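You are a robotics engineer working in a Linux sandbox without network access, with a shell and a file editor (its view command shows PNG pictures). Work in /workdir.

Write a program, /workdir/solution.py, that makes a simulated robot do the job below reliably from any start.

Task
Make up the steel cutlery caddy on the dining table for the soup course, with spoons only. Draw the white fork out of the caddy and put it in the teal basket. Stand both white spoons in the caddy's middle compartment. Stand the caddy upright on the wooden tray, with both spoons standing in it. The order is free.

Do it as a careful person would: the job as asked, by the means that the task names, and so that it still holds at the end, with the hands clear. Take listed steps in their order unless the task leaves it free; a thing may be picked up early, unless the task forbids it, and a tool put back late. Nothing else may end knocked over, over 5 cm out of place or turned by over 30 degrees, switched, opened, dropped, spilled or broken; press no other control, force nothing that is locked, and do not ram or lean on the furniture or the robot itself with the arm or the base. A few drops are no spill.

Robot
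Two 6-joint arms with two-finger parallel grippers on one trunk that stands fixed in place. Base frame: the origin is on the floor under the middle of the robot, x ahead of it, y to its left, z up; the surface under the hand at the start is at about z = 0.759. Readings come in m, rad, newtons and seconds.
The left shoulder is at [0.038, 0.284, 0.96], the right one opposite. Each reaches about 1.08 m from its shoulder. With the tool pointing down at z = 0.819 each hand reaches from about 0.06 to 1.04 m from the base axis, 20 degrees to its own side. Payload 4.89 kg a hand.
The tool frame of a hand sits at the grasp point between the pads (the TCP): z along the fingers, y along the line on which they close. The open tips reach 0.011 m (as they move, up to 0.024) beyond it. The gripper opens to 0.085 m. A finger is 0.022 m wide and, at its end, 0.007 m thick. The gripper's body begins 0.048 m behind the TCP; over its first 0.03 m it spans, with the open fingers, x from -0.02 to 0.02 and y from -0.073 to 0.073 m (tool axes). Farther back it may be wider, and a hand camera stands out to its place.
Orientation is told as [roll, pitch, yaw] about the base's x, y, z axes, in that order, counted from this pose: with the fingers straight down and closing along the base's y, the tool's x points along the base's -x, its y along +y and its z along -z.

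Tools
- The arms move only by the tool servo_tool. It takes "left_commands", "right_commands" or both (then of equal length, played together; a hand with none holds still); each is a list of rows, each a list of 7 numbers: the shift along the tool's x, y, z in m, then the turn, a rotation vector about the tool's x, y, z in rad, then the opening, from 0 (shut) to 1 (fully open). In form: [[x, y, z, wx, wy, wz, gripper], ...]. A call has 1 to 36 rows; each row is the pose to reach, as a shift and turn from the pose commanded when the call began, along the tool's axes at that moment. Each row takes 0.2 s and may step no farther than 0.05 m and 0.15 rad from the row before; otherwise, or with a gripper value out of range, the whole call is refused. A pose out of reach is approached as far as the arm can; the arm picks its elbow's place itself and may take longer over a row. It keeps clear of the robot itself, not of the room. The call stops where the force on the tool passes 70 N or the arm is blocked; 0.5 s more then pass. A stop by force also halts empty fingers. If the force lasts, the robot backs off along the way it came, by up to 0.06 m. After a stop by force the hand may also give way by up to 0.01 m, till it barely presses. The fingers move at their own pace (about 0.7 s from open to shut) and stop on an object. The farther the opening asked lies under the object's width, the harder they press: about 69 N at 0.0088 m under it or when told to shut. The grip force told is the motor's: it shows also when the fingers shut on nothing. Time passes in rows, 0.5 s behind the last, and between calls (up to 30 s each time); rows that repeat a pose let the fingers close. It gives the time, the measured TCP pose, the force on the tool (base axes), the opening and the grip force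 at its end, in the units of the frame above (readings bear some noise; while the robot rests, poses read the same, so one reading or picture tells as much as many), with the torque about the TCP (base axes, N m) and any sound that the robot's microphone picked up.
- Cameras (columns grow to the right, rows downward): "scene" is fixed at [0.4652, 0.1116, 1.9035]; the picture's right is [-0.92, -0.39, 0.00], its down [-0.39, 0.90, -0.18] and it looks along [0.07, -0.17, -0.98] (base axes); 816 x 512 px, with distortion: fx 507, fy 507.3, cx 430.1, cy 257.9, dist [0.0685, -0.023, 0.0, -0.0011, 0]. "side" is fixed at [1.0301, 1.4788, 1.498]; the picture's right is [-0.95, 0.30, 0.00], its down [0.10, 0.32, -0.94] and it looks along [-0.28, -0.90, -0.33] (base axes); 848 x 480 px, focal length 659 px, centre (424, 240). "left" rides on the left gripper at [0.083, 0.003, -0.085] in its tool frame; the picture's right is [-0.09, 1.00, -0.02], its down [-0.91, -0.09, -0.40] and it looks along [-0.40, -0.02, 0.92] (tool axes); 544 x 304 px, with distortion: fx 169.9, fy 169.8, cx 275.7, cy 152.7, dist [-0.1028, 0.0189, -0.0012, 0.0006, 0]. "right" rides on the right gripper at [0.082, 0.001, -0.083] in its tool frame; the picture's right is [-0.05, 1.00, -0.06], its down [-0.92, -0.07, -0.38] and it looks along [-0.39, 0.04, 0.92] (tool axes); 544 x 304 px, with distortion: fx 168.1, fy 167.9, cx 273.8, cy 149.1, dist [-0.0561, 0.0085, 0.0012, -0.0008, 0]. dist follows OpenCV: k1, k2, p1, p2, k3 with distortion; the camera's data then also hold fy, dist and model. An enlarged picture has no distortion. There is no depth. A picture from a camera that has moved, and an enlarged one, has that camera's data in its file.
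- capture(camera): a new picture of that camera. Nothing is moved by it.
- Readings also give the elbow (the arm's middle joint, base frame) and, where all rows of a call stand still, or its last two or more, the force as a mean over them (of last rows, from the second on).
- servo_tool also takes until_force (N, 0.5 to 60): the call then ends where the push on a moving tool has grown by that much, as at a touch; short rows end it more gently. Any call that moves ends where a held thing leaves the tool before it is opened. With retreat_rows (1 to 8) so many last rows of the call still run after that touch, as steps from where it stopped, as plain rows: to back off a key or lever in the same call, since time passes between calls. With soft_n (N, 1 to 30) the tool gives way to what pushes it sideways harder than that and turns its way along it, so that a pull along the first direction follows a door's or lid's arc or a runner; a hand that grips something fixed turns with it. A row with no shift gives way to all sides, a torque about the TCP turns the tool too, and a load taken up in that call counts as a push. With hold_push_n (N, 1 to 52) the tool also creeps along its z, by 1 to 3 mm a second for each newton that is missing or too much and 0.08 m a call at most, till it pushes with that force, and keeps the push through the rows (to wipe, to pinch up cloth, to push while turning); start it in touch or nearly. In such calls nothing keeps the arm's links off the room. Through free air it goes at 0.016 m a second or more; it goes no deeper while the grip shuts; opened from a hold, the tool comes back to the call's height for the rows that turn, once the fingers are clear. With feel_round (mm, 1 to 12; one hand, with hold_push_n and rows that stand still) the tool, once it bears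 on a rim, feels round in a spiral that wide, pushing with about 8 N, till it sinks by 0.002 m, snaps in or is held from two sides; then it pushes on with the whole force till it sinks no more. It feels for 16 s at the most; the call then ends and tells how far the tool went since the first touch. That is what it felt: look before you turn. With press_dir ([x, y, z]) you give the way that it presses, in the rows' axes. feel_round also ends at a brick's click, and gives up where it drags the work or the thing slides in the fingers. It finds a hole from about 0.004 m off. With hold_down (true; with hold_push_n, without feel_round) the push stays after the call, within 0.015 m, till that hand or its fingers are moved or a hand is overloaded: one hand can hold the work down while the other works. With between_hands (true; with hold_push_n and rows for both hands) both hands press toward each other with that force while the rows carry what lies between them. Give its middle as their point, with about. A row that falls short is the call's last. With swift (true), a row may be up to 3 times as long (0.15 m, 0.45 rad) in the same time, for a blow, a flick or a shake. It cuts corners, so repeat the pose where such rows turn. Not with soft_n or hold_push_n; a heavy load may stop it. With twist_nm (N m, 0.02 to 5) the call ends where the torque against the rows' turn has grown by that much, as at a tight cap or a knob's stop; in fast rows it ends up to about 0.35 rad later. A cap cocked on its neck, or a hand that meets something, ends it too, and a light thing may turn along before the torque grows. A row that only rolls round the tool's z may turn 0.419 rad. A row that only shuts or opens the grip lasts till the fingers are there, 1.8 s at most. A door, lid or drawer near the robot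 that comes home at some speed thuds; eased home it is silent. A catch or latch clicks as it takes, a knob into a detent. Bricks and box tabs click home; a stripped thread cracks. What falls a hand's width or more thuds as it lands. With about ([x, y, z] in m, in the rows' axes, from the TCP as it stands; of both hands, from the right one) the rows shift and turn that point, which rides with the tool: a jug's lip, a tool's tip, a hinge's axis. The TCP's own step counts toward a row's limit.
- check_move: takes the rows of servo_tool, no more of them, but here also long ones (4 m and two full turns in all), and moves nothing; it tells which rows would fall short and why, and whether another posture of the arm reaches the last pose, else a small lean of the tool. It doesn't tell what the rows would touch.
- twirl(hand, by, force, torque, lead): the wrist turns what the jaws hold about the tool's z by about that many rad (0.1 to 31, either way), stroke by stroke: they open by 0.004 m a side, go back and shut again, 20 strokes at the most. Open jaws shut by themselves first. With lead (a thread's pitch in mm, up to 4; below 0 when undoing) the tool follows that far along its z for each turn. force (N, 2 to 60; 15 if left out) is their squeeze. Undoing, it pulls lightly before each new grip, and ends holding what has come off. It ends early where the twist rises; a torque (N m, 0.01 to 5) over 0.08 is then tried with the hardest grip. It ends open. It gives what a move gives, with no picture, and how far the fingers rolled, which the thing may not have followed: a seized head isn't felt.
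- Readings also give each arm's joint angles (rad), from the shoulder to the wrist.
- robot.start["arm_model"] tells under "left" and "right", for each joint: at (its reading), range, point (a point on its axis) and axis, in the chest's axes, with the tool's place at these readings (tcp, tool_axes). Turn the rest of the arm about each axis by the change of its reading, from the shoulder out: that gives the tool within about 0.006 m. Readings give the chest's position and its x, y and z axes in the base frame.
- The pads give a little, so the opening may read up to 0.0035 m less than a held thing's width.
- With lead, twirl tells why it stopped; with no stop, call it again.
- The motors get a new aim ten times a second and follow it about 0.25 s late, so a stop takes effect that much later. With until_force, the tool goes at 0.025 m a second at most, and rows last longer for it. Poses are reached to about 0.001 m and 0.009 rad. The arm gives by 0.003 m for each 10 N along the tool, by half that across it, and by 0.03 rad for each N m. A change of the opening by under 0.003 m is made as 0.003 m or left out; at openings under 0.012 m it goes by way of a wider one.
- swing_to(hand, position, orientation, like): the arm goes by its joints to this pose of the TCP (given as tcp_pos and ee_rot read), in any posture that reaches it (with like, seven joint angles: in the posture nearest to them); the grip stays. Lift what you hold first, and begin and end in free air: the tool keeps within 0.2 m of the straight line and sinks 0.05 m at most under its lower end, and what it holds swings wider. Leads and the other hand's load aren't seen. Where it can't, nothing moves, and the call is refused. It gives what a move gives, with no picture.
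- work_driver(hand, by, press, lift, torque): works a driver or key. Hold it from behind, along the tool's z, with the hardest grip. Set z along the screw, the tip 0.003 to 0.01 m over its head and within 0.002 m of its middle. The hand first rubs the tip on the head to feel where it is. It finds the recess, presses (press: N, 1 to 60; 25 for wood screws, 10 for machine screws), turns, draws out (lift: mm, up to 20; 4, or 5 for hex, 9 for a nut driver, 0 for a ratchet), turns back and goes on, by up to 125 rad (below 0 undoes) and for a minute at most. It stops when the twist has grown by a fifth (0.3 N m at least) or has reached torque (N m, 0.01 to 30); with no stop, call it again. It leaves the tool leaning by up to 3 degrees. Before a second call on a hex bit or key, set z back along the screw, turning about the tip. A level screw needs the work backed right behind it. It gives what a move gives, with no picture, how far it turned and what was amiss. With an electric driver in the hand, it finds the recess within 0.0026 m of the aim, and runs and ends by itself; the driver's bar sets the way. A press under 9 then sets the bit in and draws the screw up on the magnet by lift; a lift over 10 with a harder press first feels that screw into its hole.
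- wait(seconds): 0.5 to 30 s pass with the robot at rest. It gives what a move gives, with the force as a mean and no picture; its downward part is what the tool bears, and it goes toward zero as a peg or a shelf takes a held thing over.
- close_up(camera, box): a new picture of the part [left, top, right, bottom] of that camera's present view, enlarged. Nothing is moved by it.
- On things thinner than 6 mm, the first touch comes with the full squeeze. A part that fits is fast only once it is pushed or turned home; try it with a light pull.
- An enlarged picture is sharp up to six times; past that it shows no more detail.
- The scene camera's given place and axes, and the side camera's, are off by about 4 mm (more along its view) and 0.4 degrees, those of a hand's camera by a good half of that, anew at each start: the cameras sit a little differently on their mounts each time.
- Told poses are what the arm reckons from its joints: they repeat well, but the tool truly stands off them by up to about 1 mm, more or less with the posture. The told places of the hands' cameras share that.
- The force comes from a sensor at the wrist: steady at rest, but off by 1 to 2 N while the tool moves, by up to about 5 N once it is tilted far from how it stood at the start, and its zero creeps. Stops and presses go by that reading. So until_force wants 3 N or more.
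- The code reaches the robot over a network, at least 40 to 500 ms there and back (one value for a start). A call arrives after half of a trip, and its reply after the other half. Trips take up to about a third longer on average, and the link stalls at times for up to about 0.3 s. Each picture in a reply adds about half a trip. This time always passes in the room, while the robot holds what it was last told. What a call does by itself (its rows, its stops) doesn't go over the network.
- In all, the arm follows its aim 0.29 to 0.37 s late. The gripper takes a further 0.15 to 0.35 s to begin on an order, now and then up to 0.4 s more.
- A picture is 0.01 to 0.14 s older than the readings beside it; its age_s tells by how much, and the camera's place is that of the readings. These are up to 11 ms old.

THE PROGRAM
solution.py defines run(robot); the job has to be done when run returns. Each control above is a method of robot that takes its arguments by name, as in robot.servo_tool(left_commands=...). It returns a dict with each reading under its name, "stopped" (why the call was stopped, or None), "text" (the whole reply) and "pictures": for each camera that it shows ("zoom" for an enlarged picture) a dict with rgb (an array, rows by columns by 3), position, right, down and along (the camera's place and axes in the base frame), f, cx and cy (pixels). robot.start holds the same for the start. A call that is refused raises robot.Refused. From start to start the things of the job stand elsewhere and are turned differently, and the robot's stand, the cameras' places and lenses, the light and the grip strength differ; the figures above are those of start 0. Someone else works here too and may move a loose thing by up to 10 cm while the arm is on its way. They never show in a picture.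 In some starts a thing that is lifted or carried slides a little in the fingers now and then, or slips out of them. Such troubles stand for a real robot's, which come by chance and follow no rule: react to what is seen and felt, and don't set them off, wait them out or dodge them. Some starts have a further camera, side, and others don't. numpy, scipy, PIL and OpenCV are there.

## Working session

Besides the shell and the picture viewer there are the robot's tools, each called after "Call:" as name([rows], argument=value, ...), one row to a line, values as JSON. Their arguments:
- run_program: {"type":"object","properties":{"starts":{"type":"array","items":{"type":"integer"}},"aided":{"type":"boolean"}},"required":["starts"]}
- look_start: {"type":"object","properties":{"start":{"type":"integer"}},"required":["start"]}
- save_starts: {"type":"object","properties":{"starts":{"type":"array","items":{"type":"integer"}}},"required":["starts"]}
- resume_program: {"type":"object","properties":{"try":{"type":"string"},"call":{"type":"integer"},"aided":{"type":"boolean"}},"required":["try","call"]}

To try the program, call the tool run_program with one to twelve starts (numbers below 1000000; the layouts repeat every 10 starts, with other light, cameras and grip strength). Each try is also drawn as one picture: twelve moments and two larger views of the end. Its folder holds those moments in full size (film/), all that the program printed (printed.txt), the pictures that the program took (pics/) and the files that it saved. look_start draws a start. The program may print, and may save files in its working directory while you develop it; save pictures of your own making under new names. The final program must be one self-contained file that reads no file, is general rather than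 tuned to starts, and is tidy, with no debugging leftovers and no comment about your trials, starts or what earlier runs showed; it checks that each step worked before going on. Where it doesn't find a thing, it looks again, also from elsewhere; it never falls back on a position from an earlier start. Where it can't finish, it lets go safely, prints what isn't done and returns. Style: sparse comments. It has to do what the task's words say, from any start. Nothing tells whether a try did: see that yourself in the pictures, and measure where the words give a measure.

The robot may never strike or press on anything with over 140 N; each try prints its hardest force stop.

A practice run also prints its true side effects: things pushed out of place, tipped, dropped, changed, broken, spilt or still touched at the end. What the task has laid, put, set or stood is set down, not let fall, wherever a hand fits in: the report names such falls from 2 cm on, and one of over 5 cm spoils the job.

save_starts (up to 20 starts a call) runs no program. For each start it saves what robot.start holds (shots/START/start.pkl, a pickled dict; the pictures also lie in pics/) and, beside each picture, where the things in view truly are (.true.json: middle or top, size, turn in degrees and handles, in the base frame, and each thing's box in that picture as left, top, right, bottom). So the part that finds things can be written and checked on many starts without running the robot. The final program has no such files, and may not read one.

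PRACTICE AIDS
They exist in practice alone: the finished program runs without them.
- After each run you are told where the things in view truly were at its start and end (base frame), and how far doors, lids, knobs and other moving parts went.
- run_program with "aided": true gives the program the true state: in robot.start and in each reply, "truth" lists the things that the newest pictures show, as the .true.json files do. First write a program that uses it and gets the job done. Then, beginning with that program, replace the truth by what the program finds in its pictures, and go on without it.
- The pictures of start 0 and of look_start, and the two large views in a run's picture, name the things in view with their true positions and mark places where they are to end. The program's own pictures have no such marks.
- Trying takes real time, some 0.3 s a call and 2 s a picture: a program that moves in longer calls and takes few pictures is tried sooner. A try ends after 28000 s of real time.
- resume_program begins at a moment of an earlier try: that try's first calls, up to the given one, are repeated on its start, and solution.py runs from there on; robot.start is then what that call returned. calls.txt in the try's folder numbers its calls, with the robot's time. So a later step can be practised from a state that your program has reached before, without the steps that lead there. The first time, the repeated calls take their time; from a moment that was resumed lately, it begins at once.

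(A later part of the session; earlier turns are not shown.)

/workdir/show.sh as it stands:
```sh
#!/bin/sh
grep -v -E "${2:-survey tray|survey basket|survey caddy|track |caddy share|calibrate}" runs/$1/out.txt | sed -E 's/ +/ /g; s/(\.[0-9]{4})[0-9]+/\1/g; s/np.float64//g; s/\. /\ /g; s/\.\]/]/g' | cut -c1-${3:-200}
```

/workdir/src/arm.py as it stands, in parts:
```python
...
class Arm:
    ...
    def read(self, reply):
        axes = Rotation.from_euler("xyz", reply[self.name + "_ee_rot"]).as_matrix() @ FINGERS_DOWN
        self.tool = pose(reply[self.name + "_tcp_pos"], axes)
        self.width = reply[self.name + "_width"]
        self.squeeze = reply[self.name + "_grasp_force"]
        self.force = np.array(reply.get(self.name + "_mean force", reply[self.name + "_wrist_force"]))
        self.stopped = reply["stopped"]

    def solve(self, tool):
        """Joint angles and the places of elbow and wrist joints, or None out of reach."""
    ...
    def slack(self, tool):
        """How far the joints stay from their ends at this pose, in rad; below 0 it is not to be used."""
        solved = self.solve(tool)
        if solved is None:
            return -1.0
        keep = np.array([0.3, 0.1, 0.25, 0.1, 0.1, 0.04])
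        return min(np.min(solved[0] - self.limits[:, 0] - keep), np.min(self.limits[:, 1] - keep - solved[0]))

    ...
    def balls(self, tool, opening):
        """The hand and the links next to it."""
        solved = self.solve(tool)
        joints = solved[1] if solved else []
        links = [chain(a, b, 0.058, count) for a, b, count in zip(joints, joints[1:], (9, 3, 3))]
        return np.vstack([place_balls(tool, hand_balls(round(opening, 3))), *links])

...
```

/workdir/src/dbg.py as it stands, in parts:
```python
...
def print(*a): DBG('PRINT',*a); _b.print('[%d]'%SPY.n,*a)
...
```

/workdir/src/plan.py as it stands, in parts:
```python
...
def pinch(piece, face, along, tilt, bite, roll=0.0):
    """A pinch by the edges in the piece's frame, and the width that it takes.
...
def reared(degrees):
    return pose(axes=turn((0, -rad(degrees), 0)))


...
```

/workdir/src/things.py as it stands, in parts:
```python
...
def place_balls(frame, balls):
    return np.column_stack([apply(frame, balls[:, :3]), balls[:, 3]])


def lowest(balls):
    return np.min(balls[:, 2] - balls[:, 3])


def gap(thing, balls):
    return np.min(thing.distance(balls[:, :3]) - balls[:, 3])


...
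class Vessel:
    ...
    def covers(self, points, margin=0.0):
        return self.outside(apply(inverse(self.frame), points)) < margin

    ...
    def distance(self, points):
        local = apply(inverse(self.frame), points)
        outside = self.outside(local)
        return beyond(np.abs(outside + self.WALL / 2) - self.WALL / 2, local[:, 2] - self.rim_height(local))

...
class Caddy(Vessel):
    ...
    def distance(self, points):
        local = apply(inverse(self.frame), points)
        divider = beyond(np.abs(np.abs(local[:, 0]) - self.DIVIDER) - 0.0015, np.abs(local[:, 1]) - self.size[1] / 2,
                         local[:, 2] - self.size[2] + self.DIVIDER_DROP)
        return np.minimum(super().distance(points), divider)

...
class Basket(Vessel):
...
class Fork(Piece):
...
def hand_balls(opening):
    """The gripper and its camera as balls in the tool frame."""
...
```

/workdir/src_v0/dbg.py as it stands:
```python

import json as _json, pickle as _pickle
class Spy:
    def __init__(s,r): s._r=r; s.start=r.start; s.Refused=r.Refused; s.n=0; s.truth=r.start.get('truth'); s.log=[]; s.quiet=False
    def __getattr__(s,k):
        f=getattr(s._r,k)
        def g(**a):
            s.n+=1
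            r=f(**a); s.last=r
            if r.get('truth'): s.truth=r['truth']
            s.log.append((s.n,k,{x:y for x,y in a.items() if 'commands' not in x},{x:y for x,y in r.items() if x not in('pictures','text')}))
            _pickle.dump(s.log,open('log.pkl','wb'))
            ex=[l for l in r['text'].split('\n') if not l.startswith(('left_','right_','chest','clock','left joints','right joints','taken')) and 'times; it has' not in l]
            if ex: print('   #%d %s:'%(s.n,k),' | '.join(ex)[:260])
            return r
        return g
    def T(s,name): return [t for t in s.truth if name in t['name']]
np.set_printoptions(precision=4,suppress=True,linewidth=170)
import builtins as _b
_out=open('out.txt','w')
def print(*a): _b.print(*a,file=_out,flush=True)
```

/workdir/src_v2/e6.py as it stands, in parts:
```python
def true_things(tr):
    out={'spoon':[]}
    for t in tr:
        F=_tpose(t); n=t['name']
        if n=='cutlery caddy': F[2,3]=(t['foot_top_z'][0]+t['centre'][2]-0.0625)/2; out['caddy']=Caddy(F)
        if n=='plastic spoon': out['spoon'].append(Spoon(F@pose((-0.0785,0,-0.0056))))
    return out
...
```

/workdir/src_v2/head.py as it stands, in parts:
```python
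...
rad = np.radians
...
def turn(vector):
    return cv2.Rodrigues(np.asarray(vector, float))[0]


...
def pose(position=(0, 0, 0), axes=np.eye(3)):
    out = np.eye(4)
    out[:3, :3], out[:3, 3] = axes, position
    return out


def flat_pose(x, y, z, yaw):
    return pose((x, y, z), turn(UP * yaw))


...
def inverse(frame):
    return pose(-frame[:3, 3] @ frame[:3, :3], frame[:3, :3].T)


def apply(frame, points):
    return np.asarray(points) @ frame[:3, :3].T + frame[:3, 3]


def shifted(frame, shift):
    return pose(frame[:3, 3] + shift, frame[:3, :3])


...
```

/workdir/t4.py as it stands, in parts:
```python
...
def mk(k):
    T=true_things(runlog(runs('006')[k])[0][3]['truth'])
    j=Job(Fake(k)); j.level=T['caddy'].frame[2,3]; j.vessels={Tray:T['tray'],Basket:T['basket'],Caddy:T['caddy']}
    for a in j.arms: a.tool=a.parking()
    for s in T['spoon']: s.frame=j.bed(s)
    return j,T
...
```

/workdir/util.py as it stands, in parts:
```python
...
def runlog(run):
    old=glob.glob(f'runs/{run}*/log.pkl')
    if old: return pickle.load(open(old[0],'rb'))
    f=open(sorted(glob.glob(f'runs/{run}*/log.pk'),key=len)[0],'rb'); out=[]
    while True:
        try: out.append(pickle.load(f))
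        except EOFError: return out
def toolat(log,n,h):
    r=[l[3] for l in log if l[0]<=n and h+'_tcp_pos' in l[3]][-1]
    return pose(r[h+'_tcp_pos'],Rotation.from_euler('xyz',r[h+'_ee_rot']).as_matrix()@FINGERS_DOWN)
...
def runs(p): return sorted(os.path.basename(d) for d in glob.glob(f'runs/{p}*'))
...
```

```bash
cd /workdir && ./show.sh 016_start38 "survey tray|survey basket|survey caddy|caddy share|calibrate|contents|standing" 300 | sed -n 1,32p
```

```text
[20 32s] check_move left hand would fall short: row 17 (row 17: the arm would meet the other arm; short by 0.02 m and 0.105 rad; no clear posture reaches the last pose from here; it does with the tool turned by [-0.017, 0.244, 0.105] rad about the base axes)
[22 32s] check_move left hand would fall short: row 17 (row 17: the arm would meet the other arm; short by 0.02 m and 0.105 rad; no clear posture reaches the last pose from here; it does with the tool turned by [-0.017, 0.244, 0.105] rad about the base axes)
[24 32s] check_move left hand would fall short: row 18 (row 18: the arm would meet the other arm; short by 0.021 m and 0.105 rad; no clear posture reaches the last pose from here; it does with the tool turned by [-0.035, 0.227, 0.105] rad about the base axes)
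[26 32s] plan 2.82 right pad [90 1 14] tilt 42 roll -6 open 0.018 lean 25 -> 33 slack 0.58 0.41 spot [-91 48 4] yaw -34 elev 14 face 1
[28 37s] track right 0.69 caddy [ 0.614 -0.379 0.764] 8 err [ 0.9 0.5 -2.2] 0.4deg
[29 37s] recheck fork m0.68 [ 0.561 -0.428 0.896] tilt 67 up 0.39 err head[-3 -0 -1] foot[-3 0 4] true tilt 69
[31 42s] track right 0.69 caddy [ 0.614 -0.38 0.764] 8 err [ 0.9 -0.4 -2.1] 0.3deg
[32 42s] recheck fork m0.69 [ 0.562 -0.428 0.897] tilt 68 up 0.37 err head[-2 -1 -1] foot[-2 -1 1] true tilt 69
[33 46s] at grasp False [-0.0231 -0.3661 -0.1076] [-0.9 -1.9 -0.3]
[34 49s] gripped 0.0093 18.4 0.0095 [-0.0231 -0.2661 -0.0076] [-0.75 -1.9 -0.26]
[38 55s] track right 0.90 basket [ 0.344 -0.232 0.765] 48 err [-2.1 0.4 -1.4] 0.5deg
[39 55s] in hand fork m0.74 [ 0.366 -0.232 1.03 ] tilt 66 up 0.41 err head[ 2 1 -2] foot[2 1 6] true tilt 69
[39 55s] not lowering ((0.0031), (0.0146)) [ 0.3302 -0.0011 0.1672]
[42 60s] track right 0.85 basket [ 0.344 -0.232 0.765] 48 err [-2.2 0.2 -1.9] 0.2deg
[43 60s] in hand fork m0.69 [ 0.334 -0.206 1.025] tilt 66 up 0.41 err head[ 2 1 -3] foot[2 1 5] true tilt 69
[45 70s] servo_tool stopped in row 18 (right hand): the force on the tool changed by as much as was asked; the commanded pose now lies on the row's line, as far along as the tool got
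[45 70s] lowered True 0.0308 [-0.3 -1.7 -1.9]
[49 78s] track right 0.85 basket [ 0.345 -0.232 0.766] 48 err [-1.4 0.1 -0.9] 0.3deg
[50 78s] in hand fork m0.77 [ 0.375 -0.242 0.942] tilt 15 up 0.91 err head[ 0 0 -7] foot[ 2 1 15] true tilt 25
[51 85s] lowered False -0.0023 [-0.8 -2.5 -1.7]
[52 85s] gone? [] 0.9766
[53 88s] released 0.0141 0.014 [-0.63 -2.62 -2.02]
[71 108s] in basket [(0.86)]
[71 108s] guesses [([0.54, 0.02], (0.91)), ([0.33, -0.02], (0.84))]
[74 114s] examined spoon m0.86 [0.59 0.025 0.776] tilt 0 up 1.00 err head[-1 2 -1] foot[-1 1 -1] true tilt 0
[77 117s] examined spoon m0.87 [0.59 0.025 0.776] tilt 0 up 1.00 err head[-1 2 -0] foot[-1 1 -1] true tilt 0
[78 117s] plan 2.42 right pad [90 0 15] tilt 42 roll 0 open 0.023 lean 42 -> 33 slack 0.62 0.29 spot [ 4 0 10] yaw 0 elev 75 face 1
[81 123s] recheck spoon m0.87 [0.59 0.024 0.776] tilt -0 up 1.00 err head[-2 1 0] foot[-2 0 0] true tilt 0
[83 131s] recheck spoon m0.06 [0.596 0.03 0.776] tilt 0 up 1.00 err head[-25 62 0] foot[-25 65 0] true tilt 0
[83 131s] PRINT Looking again: the spoon has been moved.
[85 135s] servo_tool right hand out of reach, approached as far as the arm can: row 5 (row 5: joint 3 at its end (1 is at the shoulder); short by 0.019 m and 0.0 rad)
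[86 135s] check_move right hand would fall short: row 1 (row 1: joint 3 at its end (1 is at the shoulder); short by 0.047 m and 0.0 rad; another posture of the arm reaches the last pose)
```

```bash
cd /workdir && for r in 101 102 103 104 105 106 107 109; do echo "== $r"; ./show.sh 016_start$r "survey|caddy share|calibrate|contents|standing|check_move|gone|caddy \[|servo_tool" 150 | awk '/in basket \[\(/{exit} {print}' | grep -v -E "guesses|examined" | sed -E 's/\[ ?0\.[0-9]+ +-?[0-9.]+ +[0-9.]+ ?\]//' | head -16; done
```

```text
== 101
[20 26s] plan 2.82 right pad [90 1 14] tilt 42 roll -6 open 0.018 lean 27 -> 33 slack 0.55 0.89 spot [91 47 5] yaw -146 elev 14 face 1
[23 41s] recheck fork m0.69  tilt 67 up 0.38 err head[-2 -0 -2] foot[-2 0 2] true tilt 69
[26 46s] recheck fork m0.66  tilt 67 up 0.38 err head[-1 -0 -2] foot[-1 -1 2] true tilt 69
[27 51s] at grasp False [-0.3011 -0.1724 -0.3016] [1.2 0.7 1.4]
[28 53s] gripped 0.0091 39.7 0.0095 [-0.3011 -0.1724 -0.2016] [1.43 1.11 1.1 ]
[32 60s] track right 0.82 basket  36 err [-0.2 1.3 0.1] -0.2deg
[34 60s] in hand fork m0.65  tilt 10 up 0.89 err head[ -1 3 -17] foot[ 7 -2 29] true tilt 31
[34 60s] not lowering ((0.0051), (0.0913)) 
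[38 64s] track right 0.84 basket  36 err [-0.4 1.2 0.3] -0.4deg
[39 64s] in hand fork m0.64  tilt 11 up 0.88 err head[ -0 3 -18] foot[ 8 -2 29] true tilt 32
[40 71s] lowered False -0.0017 [ 1.7 -1 3.8]
[42 74s] released 0.0135 0.014 [ 1.31 -0.56 1.59]
== 102
[18 19s] plan 2.89 right pad [92 0 16] tilt 42 roll 0 open 0.022 lean 25 -> 33 slack 1.16 0.34 spot [-91 47 4] yaw -34 elev 14 face 1
[22 38s] recheck fork m0.72  tilt 67 up 0.39 err head[-1 -0 -1] foot[-1 0 2] true tilt 69
[25 43s] recheck fork m0.74  tilt 67 up 0.38 err head[-0 -1 -1] foot[-0 0 2] true tilt 69
[26 47s] at grasp False [-0.0346 -0.1393 -0.4243] [ 0.2 -0.1 -0.1]
[27 49s] gripped 0.0093 47.7 0.0095 [-0.0346 -0.3393 -0.2243] [ 0.3 -0.07 -0.11]
[31 56s] track right 0.92 basket  85 err [-0.8 0.8 -0 ] -0.2deg
[32 56s] in hand fork m0.65  tilt 67 up 0.39 err head[ 1 -0 -1] foot[ 1 -0 3] true tilt 69
[34 68s] lowered False -0.0014 [1.3 0.5 2.2]
[36 70s] released 0.0136 0.014 [1.13 0.34 0.95]
== 103
[18 18s] plan 2.66 left pad [92 1 15] tilt 36 roll -6 open 0.018 lean 31 -> 31 slack 1.08 0.92 spot [-91 -43 5] yaw 34 elev 11 face 1
[22 39s] recheck fork m0.71  tilt 65 up 0.42 err head[-1 0 -2] foot[-1 0 2] true tilt 67
[25 44s] recheck fork m0.68  tilt 65 up 0.43 err head[ 0 0 -3] foot[0 1 2] true tilt 67
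[26 48s] at grasp False [ 0.004 0.603 -0.02 ] 
[27 50s] gripped 0.0092 58.8 0.0095  [0.7 0.39 0.92]
[31 58s] track left 0.88 basket  147 err [ 0.6 -0.9 1 ] 0.3deg
[32 58s] in hand fork m0.64  tilt 8 up 0.89 err head[ -4 4 -19] foot[ 7 2 34] true tilt 32
[32 58s] not lowering ((0.0058), (0.0672)) 
[36 61s] track left 0.89 basket  147 err [ 0.5 -1 1 ] 0.4deg
[37 61s] in hand fork m0.66  tilt 9 up 0.89 err head[ -4 4 -21] foot[ 7 0 32] true tilt 33
[38 68s] lowered False -0.0010 [-2 0.5 0.9]
[40 71s] released 0.0144 0.014 [-0.87 0.27 -1.34]
== 104
[18 21s] plan 2.91 right pad [90 1 14] tilt 42 roll -6 open 0.018 lean 27 -> 33 slack 0.75 0.49 spot [-91 48 4] yaw -34 elev 14 face 1
[21 44s] recheck fork m0.76  tilt 68 up 0.37 err head[-1 0 -1] foot[-1 0 2] true tilt 69
[24 50s] recheck fork m0.75  tilt 68 up 0.37 err head[ 0 0 -1] foot[0 1 1] true tilt 69
[25 55s] at grasp False [-0.3108 -0.2803 0.1479] [-1.6 -0.3 -0.4]
[26 57s] gripped 0.0092 53.0 0.0095 [-0.4108 -0.2803 0.1479] [-1.18 -0.04 -0.29]
[30 63s] track right 0.93 basket  104 err [ 0.2 0.6 -0 ] 0.0deg
[31 63s] in hand fork m0.73  tilt 66 up 0.40 err head[ 2 -0 -2] foot[2 1 4] true tilt 69
[31 63s] not lowering ((0.0046), (0.0026)) 
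[34 66s] track right 0.92 basket  104 err [ 0.2 0.7 -0.1] 0.1deg
[35 66s] in hand fork m0.81  tilt 67 up 0.39 err head[2 0 0] foot[2 1 4] true tilt 69
[37 78s] lowered False -0.0016 [ 0 -1.1 2.3]
[39 81s] released 0.0145 0.014 [-0.39 -1.26 0.55]
== 105
[18 16s] plan 2.83 right pad [90 1 14] tilt 42 roll -6 open 0.018 lean 26 -> 33 slack 0.73 0.88 spot [-91 48 4] yaw -34 elev 14 face 1
[21 35s] recheck fork m0.73  tilt 68 up 0.38 err head[-2 -0 -2] foot[-2 -1 1] true tilt 69
[24 40s] recheck fork m0.71  tilt 68 up 0.37 err head[-1 -1 -2] foot[-1 -0 0] true tilt 69
[25 44s] at grasp False [-0.5248 0.1052 -0.4892] [ 0.8 0 -1.5]
[26 46s] gripped 0.0092 56.5 0.0095 [-0.5248 0.1052 -0.2892] [ 0.39 -0.05 -1.38]
[30 51s] track right 0.74 basket  15 err [ 0.2 0.1 -0.8] 0.0deg
[31 51s] in hand fork m0.73  tilt 66 up 0.41 err head[ 3 0 -2] foot[3 0 5] true tilt 69
[31 51s] not lowering ((0.0055), (0.0180)) 
[34 56s] track right 0.89 basket  15 err [-0.1 1.3 -1.5] 0.1deg
[35 56s] in hand fork m0.76  tilt 66 up 0.41 err head[ 3 -0 -4] foot[3 1 6] true tilt 70
[37 67s] lowered False -0.0019 [-1.7 1.6 1.8]
[39 70s] released 0.0143 0.014 [-1.52 1.74 -0.62]
== 106
[18 18s] plan 5.65 right pad [87 -1 17] tilt 42 roll 6 open 0.017 lean 25 -> 33 slack 0.93 0.58 spot [-91 -44 4] yaw 34 elev 14 face 1
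[22 53s] recheck fork m0.74  tilt 66 up 0.40 err head[-2 -0 0] foot[-2 1 2] true tilt 67
[25 58s] recheck fork m0.72  tilt 66 up 0.41 err head[-1 -1 -1] foot[-1 0 2] true tilt 67
[26 63s] at grasp False [-0.1657 -0.1651 0.3969] [-1 0 3.4]
[27 65s] gripped 0.0088 64.5 0.0088 [-0.1657 -0.2651 0.4969] [-1.16 -0.2 3.63]
[31 71s] track right 0.90 basket  79 err [ 0 -1.7 -1.4] -0.8deg
[32 71s] in hand fork m0.85  tilt 71 up 0.33 err head[-1 -1 -1] foot[-1 0 2] true tilt 72
[32 71s] not lowering ((0.0027), (0.0120)) 
[35 73s] track right 0.81 basket  79 err [ 0.8 -1.9 -0.9] -1.0deg
[36 73s] in hand fork m0.84  tilt 69 up 0.35 err head[ 0 -0 -2] foot[0 1 4] true tilt 72
[38 84s] lowered True 0.0269 [ 1 0.6 -2.4]
[42 92s] track right 0.90 basket  79 err [ 0.7 -1.2 -0.1] -0.5deg
[43 92s] in hand fork m0.89  tilt 15 up 0.87 err head[ -2 -3 -10] foot[ 1 -0 18] true tilt 27
[44 100s] lowered False -0.0018 [1.7 0.8 0.8]
[46 102s] released 0.0135 0.014 [ 1.41 0.74 -1.3 ]
== 107
[20 42s] plan 2.91 right pad [90 0 14] tilt 42 roll 0 open 0.018 lean 25 -> 33 slack 1.14 0.84 spot [-91 -47 4] yaw 34 elev 14 face 1
[23 48s] recheck fork m0.72  tilt 66 up 0.40 err head[-2 1 -3] foot[-2 2 4] true tilt 69
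[26 53s] recheck fork m0.75  tilt 67 up 0.40 err head[ 0 1 -3] foot[0 2 3] true tilt 69
[27 58s] at grasp False  [-0.5 -0.7 0.1]
[28 60s] gripped 0.0092 51.9 0.0095  [-0.13 -0.72 -0.04]
[32 66s] track right 0.91 basket  40 err [-0.6 1.7 0 ] -0.2deg
[33 66s] in hand fork m0.82  tilt 68 up 0.37 err head[ 2 1 -0] foot[2 1 2] true tilt 69
[35 78s] lowered False -0.0023 [1.3 1 1.3]
[37 80s] released 0.0135 0.014 [1.02 0.69 0.92]
== 109
[18 20s] plan 2.81 right pad [90 1 14] tilt 42 roll -6 open 0.018 lean 27 -> 33 slack 0.85 0.95 spot [ 91 -48 4] yaw 146 elev 14 face 1
[21 38s] recheck fork m0.75  tilt 68 up 0.37 err head[-1 -0 -0] foot[-1 -1 2] true tilt 69
[24 43s] recheck fork m0.73  tilt 68 up 0.37 err head[-0 0 -1] foot[-0 -0 1] true tilt 69
[25 48s] at grasp False [ 0.4136 -0.3067 -0.1423] [-0.6 1.2 0.5]
[26 50s] gripped 0.0091 39.4 0.0095 [ 0.3136 -0.3067 -0.0423] [-0.79 1.32 0.62]
[29 56s] PRINT Looking again: the fork has slipped out of the fingers.
```

```bash
cd /workdir && cat > t12.py <<'EOF'
from t4 import *
j,T=mk(0)
for run,h,ns in (('016_start38','right',(82,84,85)),('016_start100','left',(92,94,95,140))):
    log=runlog(run); arm=j.arms[h=='right']; other=j.arms[h!='right']
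    for n in ns:
        t=toolat(log,n,h); r=[l[3] for l in log if l[0]==n][0]; s=arm.solve(t)
        print(run,n,t[:3,3],r[h+'_joint angles'],s and s[0],arm.slack(t)); 
        if s: print((s[1]-other.base).round(3).tolist(), r[other.name+'_elbow']-other.base)
print(arm.limits)
EOF
python3 t12.py; sed -n 60,64p runs/016_start100/calls.txt | cut -c1-300
```

```text
016_start38 82 [0.5951 0.0267 0.8318] [0.456, 1.093, 0.0, 0.677, 1.044, 1.44, 0.169] [0.4561 1.0942 0.6757 1.0432 1.4404 0.1706] 0.3908156861658374
[[0.339, -0.674, 0.195], [0.684, -0.504, 0.117], [0.625, -0.384, 0.117], [0.692, -0.351, 0.051]] [-0.0818 -0.131   0.3957]
016_start38 84 [0.6279 0.0356 0.8688] [0.449, 1.243, 0.0, 0.284, 0.799, 1.445, 0.164] [0.4491 1.2452 0.2781 0.7966 1.4465 0.164 ] -0.0068058783517702115
[[0.363, -0.665, 0.136], [0.715, -0.495, 0.155], [0.657, -0.375, 0.155], [0.725, -0.342, 0.088]] [-0.0818 -0.131   0.3957]
016_start38 85 [0.6252 0.0343 0.9233] [0.449, 1.262, 0.0, 0.101, 0.648, 1.447, 0.166] [0.4493 1.2631 0.0988 0.6464 1.4469 0.1672] -0.1860844640367137
[[0.365, -0.664, 0.129], [0.71, -0.498, 0.21], [0.652, -0.377, 0.21], [0.72, -0.344, 0.144]] [-0.0818 -0.131   0.3957]
016_start100 92 [ 0.2852 -0.1018  0.831 ] [1.08, 0.677, 0.0, 1.473, 1.618, 1.936, -0.538] [ 1.0793  0.6783  1.4717  1.6178  1.9355 -0.5379] 0.9315633232798173
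[[0.126, 0.605, 0.331], [0.281, 0.316, 0.116], [0.163, 0.252, 0.116], [0.203, 0.176, 0.066]] [-0.0812  0.1312  0.3957]
016_start100 94 [ 0.2852 -0.1015  0.8297] [1.08, 0.679, 0.0, 1.473, 1.62, 1.936, -0.538] [ 1.0791  0.6794  1.4736  1.621   1.9356 -0.5381] 0.9314578048959397
[[0.126, 0.605, 0.331], [0.281, 0.316, 0.115], [0.163, 0.253, 0.115], [0.203, 0.177, 0.064]] [-0.0812  0.1312  0.3957]
016_start100 95 [ 0.2852 -0.1015  0.8298] [1.079, 0.679, 0.0, 1.473, 1.62, 1.936, -0.538] [ 1.0791  0.6793  1.4736  1.6208  1.9356 -0.5381] 0.9314578048959397
[[0.126, 0.605, 0.331], [0.281, 0.316, 0.115], [0.163, 0.253, 0.115], [0.203, 0.177, 0.064]] [-0.0812  0.1312  0.3957]
016_start100 140 [ 0.289  -0.0753  0.7921] [1.052, 0.689, 0.0, 1.574, 1.733, 1.939, -0.564] [ 1.0517  0.6888  1.5764  1.7353  1.9391 -0.5634] 0.9279747295341412
[[0.134, 0.605, 0.328], [0.283, 0.344, 0.077], [0.167, 0.277, 0.077], [0.21, 0.202, 0.027]] [-0.0812  0.1312  0.3957]
[[-2.9671  2.9671]
 [-1.6581  1.9548]
 [ 0.0349  2.8623]
 [-1.1519  4.7648]
 [-2.9671  2.9671]
 [-3.0543  3.0543]]
60 102.2 s servo_tool
61 102.3 s close_up
62 103.8 s check_move
63 107.9 s servo_tool
64 108.1 s check_move
```

```bash
cd /workdir && cat > t13.py <<'EOF'
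from t4 import *
for run in runs('016'):
    log=runlog(run); out=open(f'runs/{run}/out.txt').read().split('\n')
    for l in out:
        if 'released' in l or 'lowered True' in l:
            n=int(l[1:].split()[0]); tr=lambda m:[x[3]['truth'] for x in log if x[0]<=m and x[1]=='servo_tool' and x[3].get('truth')][-1]
            g=lambda m,nm:[t for t in tr(m) if t['name']==nm]
            f0,f1,b=g(n-1,'plastic fork'),g(n+2,'plastic fork'),g(n,'slotted basket')
            if not(f0 and f1 and b): continue
            B=true_things(b)['basket']
            for h in ('left','right'):
                t=toolat(log,n,h)
                if B.covers(t[:3,3]) and t[2,3]<0.95:
                    hb=place_balls(t,hand_balls(0.009 if 'lowered' in l else 0.014)); d=B.distance(hb[:,:3])-hb[:,3]; i=d.argmin(); loc=apply(inverse(B.frame),hb[:,:3])
                    print(run,l.split()[2],'fall %.0f'%(1000*(f0[0]['centre'][2]-f1[0]['centre'][2])),'gap +y %.1f -y %.1f'%(1000*d[loc[:,1]>0].min(),1000*d[loc[:,1]<0].min()),'ball',(hand_balls(0.014)[i]*1000).round(),(loc[i]*1000).round())
B=Basket(np.eye(4)); f=Fork(np.eye(4)); fb=f.balls(); hb0=hand_balls(0.014)
def cfg(yaw,slope,roll,tilt,bite=0.007,groll=-6):
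    fr=flat_pose(0,0,0,rad(yaw))@reared(slope)@pose(axes=turn((rad(roll),0,0)))
    b=place_balls(fr,fb); lo=b.min(0); hi=b.max(0)
    fr=shifted(fr,(0.013-0.104-lo[0],-(lo[1]+hi[1])/2,B.FLOOR-lowest(b)))
    tool,w=pinch(f,np.eye(4),0.1,rad(tilt),bite)
    hb=place_balls(fr@tool,hb0); hb=np.vstack([hb+(0,0,u,0) for u in (0,.012,.028)]); b=place_balls(fr,fb)
    return max((min(gap(B,hb+(dx,dy,0,0)),gap(B,b+(dx,dy,0,0))+0.002),dy) for dy in np.arange(-0.008,0.0081,0.001) for dx in (0,0.004))
for tilt in (36,42):
  for yaw in (26,30,34,37):
    for roll in (20,26,32,38):
      print(tilt,yaw,roll,' '.join('%d:%.1f(%+.0f)'%(s,*(1000*np.array(cfg(yaw,s,roll,tilt)))) for s in (11,14,17,20)))
EOF
python3 t13.py
```

```text
016_start100 lowered fall 104 gap +y 32.7 -y 38.0 ball [  9. -33. -27.   7.] [ -3.  31. 145.]
016_start101 released fall 14 gap +y -0.5 -y 3.7 ball [ -9.  58. -68.   7.] [ -3.  51. 117.]
016_start102 released fall 19 gap +y 2.0 -y 2.3 ball [  9.  58. -68.   7.] [58. 49. 94.]
016_start103 released fall 17 gap +y 6.6 -y 1.1 ball [  9. -58. -68.   7.] [ 46. -49.  97.]
016_start104 released fall 16 gap +y 6.4 -y -0.4 ball [ -9. -56. -64.   7.] [ -1. -51. 117.]
016_start105 released fall 13 gap +y -1.3 -y 4.6 ball [ -9.  58. -68.   7.] [ -2.  52. 115.]
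016_start106 lowered fall -50 gap +y 26.9 -y 1.5 ball [  9. -56. -64.   7.] [ 45. -50. 120.]
016_start106 released fall 17 gap +y 6.7 -y -0.8 ball [ -40.    0. -107.   23.] [ 72. -36. 118.]
016_start107 released fall 16 gap +y -1.2 -y 3.7 ball [ -9.  58. -68.   7.] [  2.  52. 117.]
016_start38 lowered fall -56 gap +y 8.5 -y 18.5 ball [  9. -54. -61.   7.] [-39.  44. 123.]
016_start38 released fall 16 gap +y -0.6 -y 6.0 ball [ -40.    0. -107.   23.] [-75.  30. 119.]
36 26 20 11:-3.4(+8) 14:-1.8(+8) 17:-3.3(+8) 20:-4.9(+8)
36 26 26 11:-8.6(+8) 14:-5.6(+8) 17:-6.9(+8) 20:-8.3(+8)
36 26 32 11:-14.1(+8) 14:-8.5(+8) 17:-9.2(+4) 20:-9.2(+3)
36 26 38 11:-18.8(+8) 14:-11.2(+8) 17:-9.1(+8) 20:-9.1(+2)
36 30 20 11:0.1(+4) 14:2.1(+7) 17:1.3(+8) 20:-0.5(+8)
36 30 26 11:-5.5(+8) 14:-0.5(+8) 17:-2.0(+8) 20:-3.6(+8)
36 30 32 11:-11.3(+8) 14:-3.1(+8) 17:-4.4(+8) 20:-5.7(+8)
36 30 38 11:-16.3(+8) 14:-9.3(+8) 17:-5.8(+8) 20:-6.9(+8)
36 34 20 11:2.1(+1) 14:4.2(+4) 17:5.2(+7) 20:4.2(+8)
36 34 26 11:-1.5(+8) 14:4.3(+8) 17:3.3(+8) 20:1.5(+8)
36 34 32 11:-7.5(+8) 14:0.3(+8) 17:1.2(+8) 20:-0.3(+8)
36 34 38 11:-12.9(+8) 14:-6.5(+8) 17:0.0(+8) 20:-1.2(+8)
36 37 20 11:3.9(-2) 14:5.1(+1) 17:5.5(+4) 20:4.9(+5)
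36 37 26 11:2.0(+5) 14:5.2(+4) 17:4.4(+5) 20:4.1(+7)
36 37 32 11:-4.2(+8) 14:3.2(+6) 17:3.8(+7) 20:3.8(+8)
36 37 38 11:-9.8(+8) 14:-3.8(+8) 17:3.6(+7) 20:3.3(+8)
42 26 20 11:-12.6(+8) 14:-4.2(+8) 17:1.8(+8) 20:0.2(+8)
42 26 26 11:-16.4(+8) 14:-8.9(+8) 17:-1.5(+8) 20:-2.9(+8)
42 26 32 11:-20.2(+8) 14:-14.0(+8) 17:-4.0(+8) 20:-5.0(+8)
42 26 38 11:-23.9(+8) 14:-19.0(+8) 17:-9.7(+8) 20:-6.3(+8)
42 30 20 11:-8.2(+8) 14:-0.5(+3) 17:3.1(+5) 20:4.5(+8)
42 30 26 11:-12.4(+8) 14:-5.6(+8) 17:3.9(+8) 20:2.3(+8)
42 30 32 11:-16.6(+8) 14:-10.9(+8) 17:-1.6(+8) 20:0.5(+8)
42 30 38 11:-20.7(+8) 14:-16.0(+8) 17:-7.6(+8) 20:-0.4(+8)
42 34 20 11:-2.9(-1) 14:3.5(-2) 17:5.2(+1) 20:6.5(+5)
42 34 26 11:-7.6(+8) 14:-1.3(+7) 17:5.5(+4) 20:6.8(+7)
42 34 32 11:-12.1(+8) 14:-6.8(+8) 17:1.6(+8) 20:6.3(+8)
42 34 38 11:-16.6(+8) 14:-12.1(+8) 17:-4.5(+8) 20:4.9(+8)
42 37 20 11:0.0(-7) 14:2.6(-6) 17:4.6(-3) 20:7.2(+1)
42 37 26 11:-3.4(+1) 14:2.5(-2) 17:5.3(+0) 20:7.1(+4)
42 37 32 11:-8.2(+8) 14:-3.2(+8) 17:4.7(+4) 20:6.9(+4)
42 37 38 11:-12.9(+8) 14:-8.6(+8) 17:-1.6(+8) 20:7.3(+5)
```

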